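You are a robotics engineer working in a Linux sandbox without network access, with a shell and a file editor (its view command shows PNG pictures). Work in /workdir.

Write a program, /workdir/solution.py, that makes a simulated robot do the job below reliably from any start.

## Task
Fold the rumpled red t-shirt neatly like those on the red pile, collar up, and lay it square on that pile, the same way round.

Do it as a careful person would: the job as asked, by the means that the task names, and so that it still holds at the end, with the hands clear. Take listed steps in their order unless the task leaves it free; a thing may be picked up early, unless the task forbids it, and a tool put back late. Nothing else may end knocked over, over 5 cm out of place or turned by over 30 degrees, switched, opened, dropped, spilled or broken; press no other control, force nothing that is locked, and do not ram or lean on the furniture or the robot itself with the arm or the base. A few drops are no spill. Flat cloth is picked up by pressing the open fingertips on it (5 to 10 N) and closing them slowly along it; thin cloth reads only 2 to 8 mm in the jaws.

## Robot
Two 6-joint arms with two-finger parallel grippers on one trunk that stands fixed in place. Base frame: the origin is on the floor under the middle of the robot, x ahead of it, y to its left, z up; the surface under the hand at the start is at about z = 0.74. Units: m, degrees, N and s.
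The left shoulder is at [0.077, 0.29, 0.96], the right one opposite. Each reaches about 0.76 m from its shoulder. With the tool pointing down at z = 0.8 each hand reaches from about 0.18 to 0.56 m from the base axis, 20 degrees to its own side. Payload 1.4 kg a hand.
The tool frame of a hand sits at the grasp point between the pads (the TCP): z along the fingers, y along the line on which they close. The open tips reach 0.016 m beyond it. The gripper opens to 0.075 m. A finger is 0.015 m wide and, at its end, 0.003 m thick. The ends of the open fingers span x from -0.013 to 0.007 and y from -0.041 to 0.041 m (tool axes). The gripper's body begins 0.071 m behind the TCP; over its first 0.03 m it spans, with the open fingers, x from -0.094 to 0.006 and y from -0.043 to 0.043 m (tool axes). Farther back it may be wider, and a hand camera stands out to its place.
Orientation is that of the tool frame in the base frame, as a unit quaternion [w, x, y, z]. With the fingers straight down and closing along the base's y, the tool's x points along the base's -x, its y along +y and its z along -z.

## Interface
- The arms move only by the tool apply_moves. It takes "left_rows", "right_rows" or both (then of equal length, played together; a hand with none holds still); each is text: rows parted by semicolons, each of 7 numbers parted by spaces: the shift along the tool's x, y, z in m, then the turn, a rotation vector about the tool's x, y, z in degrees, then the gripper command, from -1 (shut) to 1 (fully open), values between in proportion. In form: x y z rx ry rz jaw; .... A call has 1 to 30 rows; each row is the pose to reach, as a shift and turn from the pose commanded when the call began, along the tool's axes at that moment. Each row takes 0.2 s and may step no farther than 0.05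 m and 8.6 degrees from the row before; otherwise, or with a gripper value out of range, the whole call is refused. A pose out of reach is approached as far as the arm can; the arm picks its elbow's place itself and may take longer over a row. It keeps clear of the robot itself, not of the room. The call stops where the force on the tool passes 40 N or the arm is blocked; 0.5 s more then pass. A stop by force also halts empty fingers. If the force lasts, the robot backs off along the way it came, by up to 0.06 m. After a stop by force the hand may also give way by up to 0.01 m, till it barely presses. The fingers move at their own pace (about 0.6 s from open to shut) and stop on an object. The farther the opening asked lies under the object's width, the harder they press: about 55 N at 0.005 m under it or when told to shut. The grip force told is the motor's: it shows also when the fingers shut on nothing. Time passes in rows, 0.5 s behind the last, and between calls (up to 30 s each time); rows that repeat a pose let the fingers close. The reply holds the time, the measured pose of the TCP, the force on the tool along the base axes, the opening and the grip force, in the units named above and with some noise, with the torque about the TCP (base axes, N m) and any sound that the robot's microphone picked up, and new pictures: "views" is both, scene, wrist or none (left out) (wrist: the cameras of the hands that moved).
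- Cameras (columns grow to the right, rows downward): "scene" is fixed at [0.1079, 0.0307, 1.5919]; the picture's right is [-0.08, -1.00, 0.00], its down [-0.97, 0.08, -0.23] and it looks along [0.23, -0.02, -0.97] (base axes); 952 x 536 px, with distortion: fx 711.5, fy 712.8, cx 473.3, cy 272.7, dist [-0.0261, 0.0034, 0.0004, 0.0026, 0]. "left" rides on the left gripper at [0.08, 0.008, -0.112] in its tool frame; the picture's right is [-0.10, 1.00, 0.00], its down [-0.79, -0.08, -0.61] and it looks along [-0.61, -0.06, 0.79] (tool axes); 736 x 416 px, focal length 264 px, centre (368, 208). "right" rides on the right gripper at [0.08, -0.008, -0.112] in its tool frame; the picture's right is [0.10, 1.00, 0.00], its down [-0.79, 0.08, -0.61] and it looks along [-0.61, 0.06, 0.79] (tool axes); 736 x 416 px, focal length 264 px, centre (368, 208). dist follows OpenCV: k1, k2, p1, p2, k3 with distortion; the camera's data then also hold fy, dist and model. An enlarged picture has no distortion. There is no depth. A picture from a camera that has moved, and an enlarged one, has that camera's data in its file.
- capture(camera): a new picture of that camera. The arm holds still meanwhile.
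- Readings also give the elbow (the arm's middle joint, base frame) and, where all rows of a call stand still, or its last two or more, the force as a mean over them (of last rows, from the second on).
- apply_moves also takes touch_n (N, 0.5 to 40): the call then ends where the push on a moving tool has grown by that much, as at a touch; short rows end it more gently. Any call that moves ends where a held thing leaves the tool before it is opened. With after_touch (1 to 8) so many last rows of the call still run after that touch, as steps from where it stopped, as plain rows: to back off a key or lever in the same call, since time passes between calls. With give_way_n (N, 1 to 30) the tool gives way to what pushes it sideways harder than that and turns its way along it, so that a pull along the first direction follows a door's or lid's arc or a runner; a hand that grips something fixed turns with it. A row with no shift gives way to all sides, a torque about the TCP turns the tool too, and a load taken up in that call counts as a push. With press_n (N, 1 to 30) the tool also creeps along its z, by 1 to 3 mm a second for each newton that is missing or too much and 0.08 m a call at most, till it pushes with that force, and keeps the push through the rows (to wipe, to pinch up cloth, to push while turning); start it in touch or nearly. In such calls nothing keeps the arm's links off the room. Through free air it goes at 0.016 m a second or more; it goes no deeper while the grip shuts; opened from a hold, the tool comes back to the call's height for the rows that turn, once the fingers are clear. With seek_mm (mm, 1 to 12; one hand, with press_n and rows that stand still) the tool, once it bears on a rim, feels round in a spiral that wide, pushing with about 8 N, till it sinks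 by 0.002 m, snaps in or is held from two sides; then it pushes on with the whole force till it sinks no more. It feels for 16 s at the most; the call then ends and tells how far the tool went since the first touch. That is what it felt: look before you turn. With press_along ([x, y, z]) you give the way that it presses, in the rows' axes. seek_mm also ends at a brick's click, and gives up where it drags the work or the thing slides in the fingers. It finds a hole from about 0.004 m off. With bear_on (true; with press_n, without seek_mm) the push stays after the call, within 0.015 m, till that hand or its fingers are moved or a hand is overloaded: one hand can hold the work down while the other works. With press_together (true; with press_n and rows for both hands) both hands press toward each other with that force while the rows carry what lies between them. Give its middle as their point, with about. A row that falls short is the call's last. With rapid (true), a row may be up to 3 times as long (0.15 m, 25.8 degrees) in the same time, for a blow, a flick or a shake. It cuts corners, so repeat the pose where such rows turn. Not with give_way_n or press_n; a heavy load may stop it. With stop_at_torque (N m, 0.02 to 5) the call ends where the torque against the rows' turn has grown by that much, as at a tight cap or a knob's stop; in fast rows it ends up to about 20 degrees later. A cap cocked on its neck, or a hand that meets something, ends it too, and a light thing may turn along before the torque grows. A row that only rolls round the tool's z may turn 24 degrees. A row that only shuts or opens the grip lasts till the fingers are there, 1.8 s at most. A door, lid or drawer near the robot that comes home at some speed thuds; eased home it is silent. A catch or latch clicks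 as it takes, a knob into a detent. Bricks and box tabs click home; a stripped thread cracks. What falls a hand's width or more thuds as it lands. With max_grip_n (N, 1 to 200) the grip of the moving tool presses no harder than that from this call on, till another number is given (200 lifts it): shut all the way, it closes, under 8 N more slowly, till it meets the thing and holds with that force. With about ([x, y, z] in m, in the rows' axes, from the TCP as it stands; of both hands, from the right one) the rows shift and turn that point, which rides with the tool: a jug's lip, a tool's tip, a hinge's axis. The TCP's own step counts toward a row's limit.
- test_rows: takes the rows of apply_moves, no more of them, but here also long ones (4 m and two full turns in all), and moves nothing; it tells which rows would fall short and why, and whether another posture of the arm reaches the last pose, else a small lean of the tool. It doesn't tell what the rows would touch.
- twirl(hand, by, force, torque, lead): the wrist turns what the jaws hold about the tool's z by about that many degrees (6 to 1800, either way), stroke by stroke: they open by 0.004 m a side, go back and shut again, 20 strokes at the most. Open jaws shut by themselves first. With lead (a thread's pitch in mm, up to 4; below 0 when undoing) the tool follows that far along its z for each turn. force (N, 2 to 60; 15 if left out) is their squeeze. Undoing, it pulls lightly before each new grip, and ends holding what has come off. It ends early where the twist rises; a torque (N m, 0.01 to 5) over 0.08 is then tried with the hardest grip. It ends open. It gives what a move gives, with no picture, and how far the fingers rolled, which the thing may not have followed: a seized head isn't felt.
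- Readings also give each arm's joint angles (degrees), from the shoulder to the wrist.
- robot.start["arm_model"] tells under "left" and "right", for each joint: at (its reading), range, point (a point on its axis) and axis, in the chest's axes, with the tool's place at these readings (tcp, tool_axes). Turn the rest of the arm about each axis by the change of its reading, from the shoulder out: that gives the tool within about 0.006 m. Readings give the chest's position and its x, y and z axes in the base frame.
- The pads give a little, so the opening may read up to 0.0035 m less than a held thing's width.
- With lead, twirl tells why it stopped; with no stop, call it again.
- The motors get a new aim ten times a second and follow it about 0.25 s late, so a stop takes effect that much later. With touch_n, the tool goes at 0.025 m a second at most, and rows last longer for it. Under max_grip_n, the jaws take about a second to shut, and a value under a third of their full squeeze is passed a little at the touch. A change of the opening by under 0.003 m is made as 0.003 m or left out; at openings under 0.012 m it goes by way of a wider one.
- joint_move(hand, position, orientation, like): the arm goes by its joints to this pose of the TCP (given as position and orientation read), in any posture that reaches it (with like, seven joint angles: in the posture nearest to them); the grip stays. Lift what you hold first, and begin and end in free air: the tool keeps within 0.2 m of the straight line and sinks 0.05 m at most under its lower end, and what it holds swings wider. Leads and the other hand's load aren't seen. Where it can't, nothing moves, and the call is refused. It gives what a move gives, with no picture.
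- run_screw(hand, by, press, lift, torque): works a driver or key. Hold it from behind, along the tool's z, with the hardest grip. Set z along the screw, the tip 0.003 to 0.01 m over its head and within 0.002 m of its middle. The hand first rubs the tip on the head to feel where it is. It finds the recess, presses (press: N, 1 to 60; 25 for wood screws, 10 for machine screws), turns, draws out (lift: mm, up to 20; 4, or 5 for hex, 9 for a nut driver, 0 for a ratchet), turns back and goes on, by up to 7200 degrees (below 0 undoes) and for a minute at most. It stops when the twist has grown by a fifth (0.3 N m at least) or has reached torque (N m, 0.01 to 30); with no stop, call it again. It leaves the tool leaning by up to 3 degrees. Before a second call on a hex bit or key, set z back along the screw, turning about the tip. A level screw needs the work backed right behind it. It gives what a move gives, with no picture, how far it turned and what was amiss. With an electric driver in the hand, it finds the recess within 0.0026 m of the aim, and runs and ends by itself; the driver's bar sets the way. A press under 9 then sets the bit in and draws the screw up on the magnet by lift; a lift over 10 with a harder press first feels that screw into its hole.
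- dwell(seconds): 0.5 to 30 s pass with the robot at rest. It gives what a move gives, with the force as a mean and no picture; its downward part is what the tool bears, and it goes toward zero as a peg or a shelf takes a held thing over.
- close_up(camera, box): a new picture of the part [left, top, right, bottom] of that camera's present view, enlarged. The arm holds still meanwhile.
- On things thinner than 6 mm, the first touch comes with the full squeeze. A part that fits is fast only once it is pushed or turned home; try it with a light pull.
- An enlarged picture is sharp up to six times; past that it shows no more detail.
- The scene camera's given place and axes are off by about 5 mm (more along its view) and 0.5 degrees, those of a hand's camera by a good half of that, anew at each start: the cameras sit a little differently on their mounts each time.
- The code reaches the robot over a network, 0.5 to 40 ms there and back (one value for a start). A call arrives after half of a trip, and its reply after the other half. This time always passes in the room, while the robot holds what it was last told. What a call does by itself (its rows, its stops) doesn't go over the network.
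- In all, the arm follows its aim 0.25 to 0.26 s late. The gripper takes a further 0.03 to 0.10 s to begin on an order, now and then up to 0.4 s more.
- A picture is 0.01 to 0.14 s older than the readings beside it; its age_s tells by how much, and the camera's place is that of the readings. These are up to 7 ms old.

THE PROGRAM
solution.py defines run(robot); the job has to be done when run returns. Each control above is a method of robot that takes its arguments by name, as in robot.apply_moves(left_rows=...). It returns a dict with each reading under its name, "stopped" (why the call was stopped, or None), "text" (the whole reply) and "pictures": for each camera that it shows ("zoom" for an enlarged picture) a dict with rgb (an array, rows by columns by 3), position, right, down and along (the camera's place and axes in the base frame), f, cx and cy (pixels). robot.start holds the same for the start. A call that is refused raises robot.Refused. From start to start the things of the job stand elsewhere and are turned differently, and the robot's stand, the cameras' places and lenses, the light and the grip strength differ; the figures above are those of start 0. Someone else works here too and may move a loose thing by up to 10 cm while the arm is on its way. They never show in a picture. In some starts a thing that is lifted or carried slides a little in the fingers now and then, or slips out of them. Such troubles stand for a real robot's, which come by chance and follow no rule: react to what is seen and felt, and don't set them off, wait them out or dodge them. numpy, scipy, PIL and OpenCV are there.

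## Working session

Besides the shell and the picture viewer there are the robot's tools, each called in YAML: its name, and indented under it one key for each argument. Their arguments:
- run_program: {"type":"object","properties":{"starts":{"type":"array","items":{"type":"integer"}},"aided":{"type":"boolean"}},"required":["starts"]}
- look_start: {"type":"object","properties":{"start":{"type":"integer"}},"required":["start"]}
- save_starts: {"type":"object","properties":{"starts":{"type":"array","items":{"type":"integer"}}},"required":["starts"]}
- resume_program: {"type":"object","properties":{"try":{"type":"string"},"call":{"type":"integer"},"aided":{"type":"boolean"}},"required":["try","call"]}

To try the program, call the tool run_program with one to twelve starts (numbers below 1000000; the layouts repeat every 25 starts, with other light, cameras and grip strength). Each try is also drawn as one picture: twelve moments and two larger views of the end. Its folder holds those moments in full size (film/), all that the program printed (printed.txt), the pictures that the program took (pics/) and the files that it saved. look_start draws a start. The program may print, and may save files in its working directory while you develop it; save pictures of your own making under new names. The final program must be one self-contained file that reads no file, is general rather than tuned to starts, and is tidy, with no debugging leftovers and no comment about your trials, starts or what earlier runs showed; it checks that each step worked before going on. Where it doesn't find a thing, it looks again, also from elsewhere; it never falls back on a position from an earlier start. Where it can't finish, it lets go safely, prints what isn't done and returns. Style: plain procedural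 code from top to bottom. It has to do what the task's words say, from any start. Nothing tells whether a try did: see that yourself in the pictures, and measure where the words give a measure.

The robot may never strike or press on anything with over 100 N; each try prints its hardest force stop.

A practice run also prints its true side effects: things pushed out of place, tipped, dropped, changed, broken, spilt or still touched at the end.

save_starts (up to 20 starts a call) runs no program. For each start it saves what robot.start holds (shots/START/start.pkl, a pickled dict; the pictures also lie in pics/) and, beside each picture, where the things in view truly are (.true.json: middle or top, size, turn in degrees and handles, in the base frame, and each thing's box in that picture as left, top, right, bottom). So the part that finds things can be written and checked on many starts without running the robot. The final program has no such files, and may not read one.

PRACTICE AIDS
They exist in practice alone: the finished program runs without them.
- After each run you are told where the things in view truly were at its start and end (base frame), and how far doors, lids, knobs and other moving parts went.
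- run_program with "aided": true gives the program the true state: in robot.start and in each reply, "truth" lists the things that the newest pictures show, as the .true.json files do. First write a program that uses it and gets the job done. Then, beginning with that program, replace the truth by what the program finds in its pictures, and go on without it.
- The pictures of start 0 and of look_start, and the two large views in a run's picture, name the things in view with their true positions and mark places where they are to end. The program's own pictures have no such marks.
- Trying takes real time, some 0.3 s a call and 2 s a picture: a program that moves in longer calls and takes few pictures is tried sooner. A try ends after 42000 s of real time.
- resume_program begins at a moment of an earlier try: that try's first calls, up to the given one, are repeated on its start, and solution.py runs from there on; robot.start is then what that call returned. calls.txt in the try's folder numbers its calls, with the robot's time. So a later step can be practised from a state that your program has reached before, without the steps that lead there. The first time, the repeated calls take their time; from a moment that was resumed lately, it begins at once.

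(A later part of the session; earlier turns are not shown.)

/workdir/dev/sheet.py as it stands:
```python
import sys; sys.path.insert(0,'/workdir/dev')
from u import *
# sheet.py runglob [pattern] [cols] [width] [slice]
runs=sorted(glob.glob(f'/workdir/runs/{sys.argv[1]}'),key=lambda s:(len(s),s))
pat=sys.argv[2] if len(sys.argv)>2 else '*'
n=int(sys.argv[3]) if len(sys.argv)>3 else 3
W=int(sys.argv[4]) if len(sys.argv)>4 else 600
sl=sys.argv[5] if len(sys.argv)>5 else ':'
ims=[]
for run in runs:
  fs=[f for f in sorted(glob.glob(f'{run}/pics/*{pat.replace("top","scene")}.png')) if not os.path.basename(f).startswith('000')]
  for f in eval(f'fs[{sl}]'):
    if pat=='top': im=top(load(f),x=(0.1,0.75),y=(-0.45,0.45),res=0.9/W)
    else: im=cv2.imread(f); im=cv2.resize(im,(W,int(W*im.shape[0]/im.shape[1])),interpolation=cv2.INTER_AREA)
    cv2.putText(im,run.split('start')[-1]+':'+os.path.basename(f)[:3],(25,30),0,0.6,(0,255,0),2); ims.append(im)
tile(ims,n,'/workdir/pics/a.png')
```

```bash
cd /workdir && cp -r src /tmp/src_048; for d in runs/048_*; do echo "== $d"; grep -E 'SIDES|HEM|CUFFS|OPEN|marks|JUDGE|strip\?|!!|ONTO|SHAKE|insets|slid|plan|TAKE' $d/log.txt | dev/f 230; done; python3 dev/sheet.py '048_*' top 8 250
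```

```text
== runs/048_start1306
[14|2.8] OPEN HEAP 131.95537972250483 [.278 -.01]
[1053|21.6] plan [.294 -.08 -4.441] -> [.225 .04 .] side 1 cost .3
[1743|34.3] strip? [.354 .013 70.821] [.349 .015 68.224] widths [. .168 .175 .211 .241 .269 .294 .342 .392 .437 .438 .396] ends [-.204 .187] neck [.157 .005] [2539 2275]
[1743|34.3] CUFFS {'left': ([.201 .155]) 'right': ([.556 .005])} 6.561608607076112
[1743|34.3] plan [.379 .08 67.099] -> [.57 .2 .] side -1 cost 1.6
[2545|57.3] strip? [.498 .205 1.701] [.498 .205 .164] widths [.302 .304 .294 .302 .308 .314 .318 .322 .42 .45 .478 .414] ends [-.245 .155] neck [.133 .002] [2262 2258]
[2545|57.3] HEM {'left': ([.286 .337]) 'right': ([.288 .061])} 6.29378788587076e-06
[2545|57.3] plan [.287 .199 .313] -> [.21 .06 .] side 1 cost 3.6
[3038|80.8] strip? [.426 .058 -1.597] [.426 .061 -2.31] widths [.302 .312 .314 .318 .318 .32 .322 .322 .358 .382 .384 .368] ends [-.239 .183] neck [.156 .005] [1552 1476]
[3038|80.8] plan [.399 .143 -90.275] -> [.405 .02 -82.5] side 1 cost 2.7
[3038|80.8] SIDES [.426 .057 -2.001] {'left': ([.586 .142]) 'right': ([.211 .143])} 31.433575246216925 2.658262841123029
[3039|80.8] plan [.399 .143 89.725] -> [.42 .12 82.5] side -1 cost 4.9
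[3039|80.8] SIDES [.426 .057 -2.001] {'right': ([.586 .142]) 'left': ([.211 .143])} 17.0617638555919 4.882784001301186
[3039|80.8] plan [.393 -.021 -91.142] -> [.42 -.12 -82.5] side -1 cost 2.9
[3039|80.8] SIDES [.426 .057 -2.001] {'left': ([.578 -.024]) 'right': ([.209 -.017])} 1.0331450175097368 2.850816730662679
[3039|80.8] plan [.393 -.021 88.858] -> [.405 -.02 90] side 1 cost 4.4
[3039|80.8] SIDES [.426 .057 -2.001] {'right': ([.578 -.024]) 'left': ([.209 -.017])} 1.0346653088075712 4.391159121985745
[3763|110.8] strip? [.439 -.053 9.522] [.44 -.056 15.807] widths [.189 .191 .188 .183 .178 .174 .169 .169 .166 .165 .163 .162] ends [-.25 .175] neck [.151 .004] []
[3765|110.8] insets [-57 -67 -74 -72 -67]
[3787|118.8] ONTO PILE [.402 -.058 9.522] [.329 -.294 .869]
[4352|135.3] marks [.074 -.011] wanted [.081 np.float64(-.003577797842152621)]
[4414|143.5] JUDGE size [233.863 191.218] low [-118.64 -94.647] high [115.222 96.57] out 8 neck [81.259 1.86] hull [-79.079 12.818] miss 12
== runs/048_start1309
[13|3.2] OPEN HEAP -174.68165491023566 [.442 .189]
[880|22.4] plan [.447 .115 26.307] -> [.315 .32 -37.5] side 1 cost 4.2
[1611|37.9] strip? [.427 .248 28.63] [.428 .246 22.501] widths [.096 .133 .167 .201 .229 .246 .265 .306 .397 .428 .425 .401] ends [-.224 .185] neck [.149 -.011] [2540 2089]
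[1611|37.9] CUFFS {'left': ([.412 .464]) 'right': ([.556 .103])} .4909188820387216
[1611|37.9] plan [.484 .283 21.618] -> [.555 .32 .] side -1 cost 1.0
[2471|62.4] HEM {'left': ([.27  .443]) 'right': ([.272 .161])} .05916394784325239
[2471|62.4] plan [.271 .302 .431] -> [.255 .32 -22.5] side 1 cost 10.6
[3063|90.4] strip? [.453 .229 -27.387] [.455 .233 -25.122] widths [.311 .314 .319 .321 .323 .324 .326 .326 .38 .398 .414 .417] ends [-.243 .183] neck [.155 .013] [2323 1617]
[3063|90.4] plan [.39 .172 65.41] -> [.36 .22 30] side 1 cost 24.7
[3063|90.4] SIDES [.454 .232 -25.77] {'right': ([.561 .094]) 'left': ([.22 .25])} 3.820037362898249 24.672145233331413
[3486|113.2] strip? [.426 .219 -60.985] [.447 .23 -60.774] widths [.17 .17 .172 .172 .17 .171 .169 .169 .165 .174 .162 .161] ends [-.25 .169] neck [.147 .02] []
[3487|113.2] insets [-46 -52 -59 -64 -70]
[3512|121.2] ONTO PILE [.409 .251 -60.985] [.654 .019 45.99]
[4234|138.4] marks [.074 -.008] wanted [.081 np.float64(.01194048107302706)]
[4438|145.3] marks [.088 .01] wanted [.081 np.float64(.01194048107302706)]
[4494|153.1] JUDGE size [243.473 198.283] low [-115.387 -85.479] high [128.086 112.805] out 3 neck [93.224 4.163] hull [-59.5 53.113] miss 42
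== runs/048_start1312
[12|3.2] OPEN HEAP 124.97581487492818 [.325 .131]
[929|22.9] plan [.31 .06 -14.193] -> [.345 .16 -30] side 1 cost .1
[1639|37.3] strip? [.453 .086 36.937] [.447 .094 31.255] widths [.14 .176 .21 .239 .256 .273 .289 .3 .361 .426 .435 .415] ends [-.227 .197] neck [.163 .005] [2651 2213]
[1639|37.3] CUFFS {'left': ([.426 .313]) 'right': ([.621 -.03])} .005309972761362903
[1639|37.3] plan [.524 .142 29.63] -> [.645 .14 7.5] side -1 cost .2
[2510|60.8] strip? [.565 .126 9.202] [.565 .126 7.79] widths [.307 .314 .317 .319 .32 .323 .324 .327 .417 .45 .474 .466] ends [-.243 .173] neck [.146 .001] [2528 2384]
[2510|60.8] HEM {'left': ([.334 .233]) 'right': ([.372 -.045])} .029136652075048192
[2510|60.8] plan [.353 .094 7.893] -> [.255 .1 7.5] side 1 cost .8
[2975|85.5] strip? [.468 .135 7.388] [.468 .134 8.358] widths [.305 .315 .319 .323 .325 .325 .323 .325 .355 .379 .41 .404] ends [-.241 .187] neck [.158 .006] [1944 1786]
[2976|85.5] plan [.448 .052 -81.866] -> [.495 .02 -67.5] side -1 cost 1.8
[2976|85.5] SIDES [.468 .135 7.503] {'left': ([.634 .078]) 'right': ([.261 .025])} .0513591627341555 1.8284045437571141
[2976|85.5] plan [.448 .052 98.134] -> [.435 -.04 82.5] side 1 cost 4.9
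[2976|85.5] SIDES [.468 .135 7.503] {'right': ([.634 .078]) 'left': ([.261 .025])} 14.983578343771617 4.9401390777388166
[3387|107.2] strip? [.507 .09 22.055] [.503 .098 27.546] widths [.158 .164 .164 .165 .165 .166 .166 .165 .165 .165 .17 .163] ends [-.251 .181] neck [.159 .016] []
[3389|107.2] insets [-57 -65 -77 -84 -91]
[3411|114.8] ONTO PILE [.472 .078 22.055] [.427 -.195 1.239]
[3982|130.1] marks [.081 .002] wanted [.081 np.float64(.004486186953011098)]
[4116|139.2] JUDGE size [239.048 183.512] low [-119.676 -94.153] high [119.372 89.359] out 2 neck [84.676 11.246] hull [-78.514 5.927] miss 17
== runs/048_start1322
[13|3.4] OPEN HEAP -167.83518349948406 [.312 .186]
[939|22.8] plan [.324 .119 27.987] -> [.24 .22 -7.5] side 1 cost 10.8
[1886|37.4] strip? [.381 .208 60.784] [.386 .204 54.436] widths [.048 .125 .153 .202 .229 .247 .262 .294 .312 .374 .409 .4] ends [-.21 .175] neck [.142 -.015] [2432 1316]
[1886|37.4] CUFFS {'left': ([.268 .394]) 'right': ([.565 .187])} 31.00613162277638
[1886|37.4] SHAKE {'left': ([.258 .398]) 'right': ([.301 .035])} right False .102172
[1886|37.4] plan [.279 .217 6.795] -> [.225 .26 7.5] side 1 cost 9.1
[2851|65.5] strip? [.342 .238 67.737] [.319 .253 50.689] widths [. .093 .124 .158 .181 .207 .278 .328 .365 .356 .384 .369] ends [-.204 .198] neck [.154 -.011] [2644 2473]
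[2851|65.5] CUFFS {'left': ([.206 .447]) 'right': ([.528 .188])} 7.015404382178596
[2851|65.5] plan [.355 .305 46.259] -> [.57 .16 -7.5] side -1 cost 31.1
[3284|90.9] SHAKE {'left': ([.317 .298]) 'right': ([.293 .015])} right False .085632
[3284|90.9] plan [.305 .156 -4.829] -> [.225 .26 7.5] side 1 cost 9.2
[4025|117.8] strip? [.438 .285 7.85] [.438 .285 4.708] widths [.305 .317 .317 .315 .315 .313 .311 .311 .348 .351 .339 .313] ends [-.237 .141] neck [.113 -.016] [1153 1090]
[4025|117.8] HEM {'left': ([.21  .405]) 'right': ([.233 .125])} .6188304250638296
[4025|117.8] plan [.221 .265 4.773] -> [.24 .38 -22.5] side 1 cost 55.4
[4492|146.4] strip? [.436 .283 -27.912] [.439 .29 -22.943] widths [.306 .307 .312 .316 .318 .319 .318 .349 .389 .405 .423 .428] ends [-.24 .183] neck [.153 .022] [2568 1671]
[4492|146.4] plan [.372 .233 65.993] -> [.36 .24 30] side 1 cost 37.1
[4492|146.4] SIDES [.438 .288 -24.929] {'right': ([.537 .16]) 'left': ([.208 .306])} 10.863756472800377 37.08566299838748
[4533|155.2] !! tight right [.546 .162 .733 20.071 41.722 15.726 .038] -.001
[4544|155.9] !! tight right [.546 .162 .728 20.071 41.722 15.726 .038] -.001
== runs/048_start1702
[14|2.8] OPEN HEAP 155.23877189440435 [.273 .005]
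[1107|21.2] plan [.283 -.043 1.304] -> [.27 .1 -7.5] side 1 cost .0
[1847|34.6] strip? [.399 .063 64.668] [.391 .068 57.787] widths [.022 .186 .201 .225 .248 .268 .287 .335 .37 .418 .408 .394] ends [-.211 .189] neck [.158 -.006] [2370 2176]
[1847|34.6] CUFFS {'left': ([.278 .26]) 'right': ([.589 .018])} .059291407333350025
[1847|34.6] plan [.433 .139 52.138] -> [.6 .06 .] side -1 cost .6
[2627|61.2] strip? [.525 .061 5.659] [.525 .058 2.183] widths [.271 .306 .3 .304 .314 .316 .319 .35 .416 .456 .463 .398] ends [-.241 .163] neck [.137 -.01] [2386 2054]
[2627|61.2] HEM {'left': ([.314 .191]) 'right': ([.319 -.089])} .007120329750350876
[2627|61.2] plan [.316 .051 1.076] -> [.24 .1 .] side 1 cost .2
[3074|87.2] strip? [.466 .1 .928] [.466 .099 1.79] widths [.312 .31 .31 .318 .32 .322 .322 .322 .354 .384 .402 .392] ends [-.243 .185] neck [.157 .003] [1735 1695]
[3074|87.2] plan [.435 .019 -88.852] -> [.48 -.02 -67.5] side -1 cost .8
[3074|87.2] SIDES [.466 .098 -.05] {'left': ([.624 .023]) 'right': ([.247 .015])} .15165549126920397 .7764713492145029
[3074|87.2] plan [.435 .019 91.148] -> [.42 -.04 82.5] side 1 cost 3.3
[3074|87.2] SIDES [.466 .098 -.05] {'right': ([.624 .023]) 'left': ([.247 .015])} .898300070746314 3.2824589219487965
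[3074|87.2] !! arms .003
[3559|112.2] strip? [.487 .048 24.417] [.484 .053 27.488] widths [.159 .162 .164 .164 .164 .164 .166 .165 .166 .167 .169 .169] ends [-.249 .181] neck [.154 .005] []
[3561|112.2] insets [-58 -68 -77 -87 -97]
[3582|118.5] ONTO PILE [.453 .035 24.417] [.384 -.243 .97]
[3582|118.5] !! arms -.002
[4216|134.3] marks [.082 .006] wanted [.081 np.float64(-.0006017736448334907)]
[4284|141.6] JUDGE size [246.256 191.255] low [-117.008 -87.245] high [129.248 104.01] out 4 neck [95.761 -1.103] hull [-66.746 19.508] miss 24
[4284|141.6] TAKE OFF [.263 -.238 .97]
[4285|141.6] plan [.291 -.238 .97] -> [.345 .04 .] side 1 cost .1
[4727|165.3] strip? [.352 .039 -3.706] [.352 .038 -4.683] widths [. . . . . . . .171 .174 .181 .189 .2] ends [-.029 .184] neck [.157 .002] []
[4727|165.3] SHAKE {'left': ([.513 .122]) 'right': ([.346 -.03])} right False .03984
[4727|165.3] plan [.429 .046 -47.546] -> [.285 .12 -15] side 1 cost .4
[5063|187.3] strip? [.227 .062 27.189] [.23 .057 23.878] widths [. . . . . . . .161 .174 .187 .201 .216] ends [-.029 .18] neck [.141 .023] []
[5063|187.3] SHAKE {'left': ([.401 .077]) 'right': ([.256 -.])} left False .039628
[5063|187.3] plan [.328 .038 -61.93] -> [.6 .1 -7.5] side -1 cost 1.0
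[5414|212.0] strip? [.495 .025 99.475] [.523 .02 84.464] widths [. . . . . . .089 .187 .235 .318 .347 .372] ends [-.035 .195] neck [.138 -.044] [3349 202]
[5414|212.0] SHAKE {'left': ([.295 .107]) 'right': ([.589 .014])} left False .062448
[5414|212.0] plan [.442 .06 72.337] -> [.285 .1 15] side 1 cost .7
[5812|237.1] SHAKE {'left': ([.238 .226]) 'right': ([.504 .136])} right False .067588
[5812|237.1] plan [.371 .181 71.326] -> [.6 .1 -7.5] side -1 cost 1.4
[5922|247.3] !! tight left [.256 .289 1.07 -6.174 18.477 .562 .] -.001
[6230|264.0] SHAKE {'left': ([.239 .178]) 'right': ([.332 -.079])} left False .127028
[6230|264.0] plan [.286 .05 19.849] -> [.285 .1 7.5] side 1 cost .2
[6703|293.7] SHAKE {'left': ([.591 .302]) 'right': ([.588 -.043])} left False .13711199999999998
[6703|293.7] plan [.59 .13 -.547] -> [.6 .1 -7.5] side -1 cost .6
[6987|321.1] SHAKE {'left': ([.264 .259]) 'right': ([.314 -.033])} left False .13426
[6987|321.1] plan [.289 .113 9.563] -> [.285 .1 7.5] side 1 cost .2
[7595|350.0] SHAKE {'left': ([.598 .27]) 'right': ([.592 -.024])} left False .13469599999999998
[7595|350.0] plan [.595 .123 -1.216] -> [.6 .1 -7.5] side -1 cost .6
[8217|378.6] SHAKE {'left': ([.285 .251]) 'right': ([.304 -.023])} left False .131072
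[8217|378.6] plan [.294 .114 4.003] -> [.285 .1 7.5] side 1 cost .2
[8772|409.6] SHAKE {'left': ([.619 .235]) 'right': ([.526 -.067])} left False .12656399999999998
[8772|409.6] plan [.573 .084 -17.013] -> [.6 .1 -7.5] side -1 cost .6
== runs/048_start1715
[13|2.8] OPEN HEAP 158.3060176084821 [.282 -.107]
[1148|22.5] plan [.273 -.167 -.456] -> [.27 . -7.5] side 1 cost .0
[1850|36.0] strip? [.406 -.015 63.555] [.392 -.008 60.596] widths [.154 .201 .211 .226 .251 .269 .284 .326 .366 .422 .42 .396] ends [-.223 .187] neck [.155 .009] [2434 1968]
[1850|36.0] CUFFS {'left': ([.286 .179]) 'right': ([.601 -.05])} .6918071357718778
[1850|36.0] plan [.444 .065 54.045] -> [.6 . 7.5] side -1 cost .4
[2629|59.1] strip? [.526 -. 10.94] [.527 -.001 8.889] widths [.308 .308 .31 .315 .318 .318 .32 .355 .422 .456 .471 .407] ends [-.244 .168] neck [.142 -.003] [2482 2228]
[2629|59.1] plan [.48 .077 -80.543] -> [.42 .04 -75] side 1 cost .3
[2629|59.1] SIDES [.527 -.006 7.136] {'left': ([.658 .106]) 'right': ([.303 .047])} 6.500191816563822 .312112654981357
[3066|83.6] strip? [.472 -.009 16.141] [.474 -.021 11.82] widths [.158 .159 .159 .16 .162 .163 .163 .163 .163 .161 .162 .161] ends [-.249 .179] neck [.156 -.014] []
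[3068|83.6] insets [-57 -66 -76 -86 -96]
[3086|89.4] ONTO PILE [.437 -.021 16.141] [.377 -.342 .335]
[3746|107.7] marks [.081 -.03] wanted [.081 np.float64(-.011357072680986773)]
[4170|114.0] marks [.082 -.011] wanted [.081 np.float64(-.011357072680986773)]
[4248|122.3] JUDGE size [232.064 210.29] low [-116.942 -89.428] high [115.122 120.862] out 6 neck [84.462 -1.203] hull [-79.109 9.281] miss 30
[4248|122.3] TAKE OFF [.26 -.336 .335]
[4248|122.3] plan [.288 -.336 .335] -> [.33 -.04 .] side 1 cost .1
[4689|146.6] strip? [.328 -.037 .443] [.327 -.052 -5.654] widths [. . . . . . . .168 .174 .186 .2 .22] ends [-.033 .181] neck [.156 -.021] []
[4689|146.6] SHAKE {'left': ([.475 .059]) 'right': ([.485 -.133])} right False .041816
[4689|146.6] plan [.48 -.037 3.011] -> [.6 -.02 7.5] side -1 cost .4
[4989|170.0] strip? [.451 -.051 -5.764] [.45 -.026 2.583] widths [.205 .241 .257 .258 .264 .27 .268 .266 .309 .336 .348 .344] ends [-.232 .193] neck [.148 .041] [2441 120]
[4989|170.0] plan [.423 -.093 -94.813] -> [.465 -.1 -75] side -1 cost .3
[4989|170.0] SIDES [.451 -.042 -1.003] {'left': ([.61  -.108]) 'right': ([.237 -.077])} 12.841859004212207 .3488562301853276
[4989|170.0] plan [.423 -.093 85.187] -> [.42 -.08 75] side 1 cost 3.3
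[4989|170.0] SIDES [.451 -.042 -1.003] {'right': ([.61  -.108]) 'left': ([.237 -.077])} .8218728915584627 3.319110766728195
[5240|192.5] strip? [.463 -.025 -14.357] [.462 -.031 -11.631] widths [.17 .169 .166 .167 .167 .169 .17 .17 .169 .169 .165 .161] ends [-.247 .18] neck [.156 .002] []
[5241|192.5] insets [-56 -66 -76 -85 -95]
[5256|198.4] ONTO PILE [.428 -.015 -14.357] [.376 -.341 .729]
[5616|216.5] marks [.081 -.019] wanted [.081 np.float64(-.005029684127336877)]
[5867|223.2] marks [.081 -.013] wanted [.081 np.float64(-.005029684127336877)]
[5943|230.3] JUDGE size [239.751 197.999] low [-116.683 -97.03] high [123.068 100.969] out 12 neck [85.467 -.175] hull [-70.826 5.026] miss 18
```

View /workdir/pics/a.png

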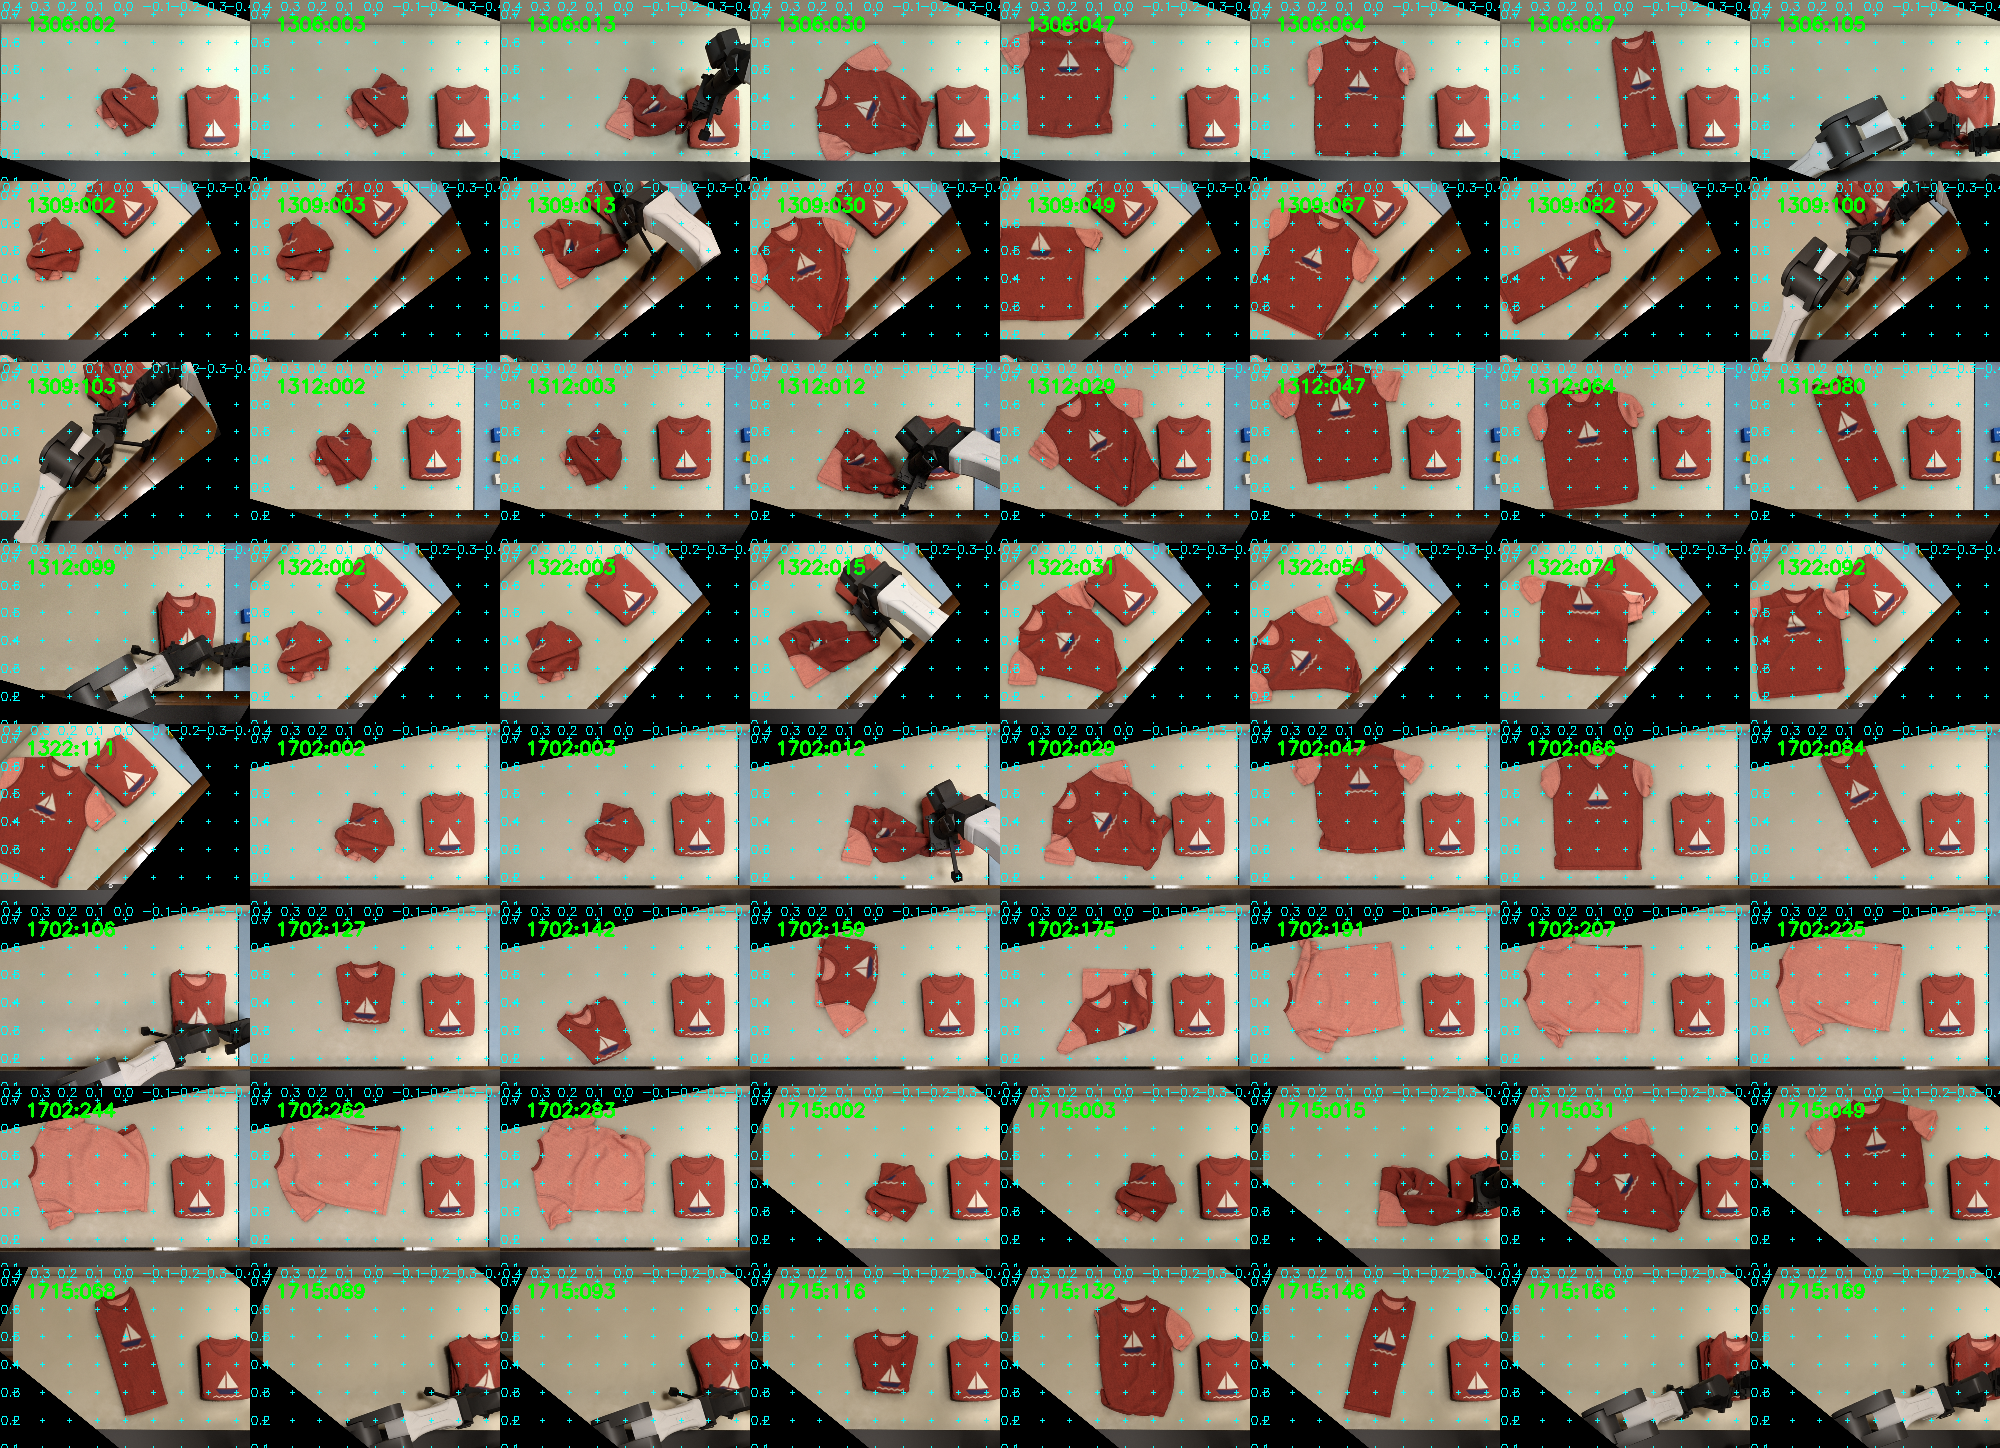

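```bash
cd /workdir && python3 dev/lv.py '048_*' 5
```

```text
(no output)
```

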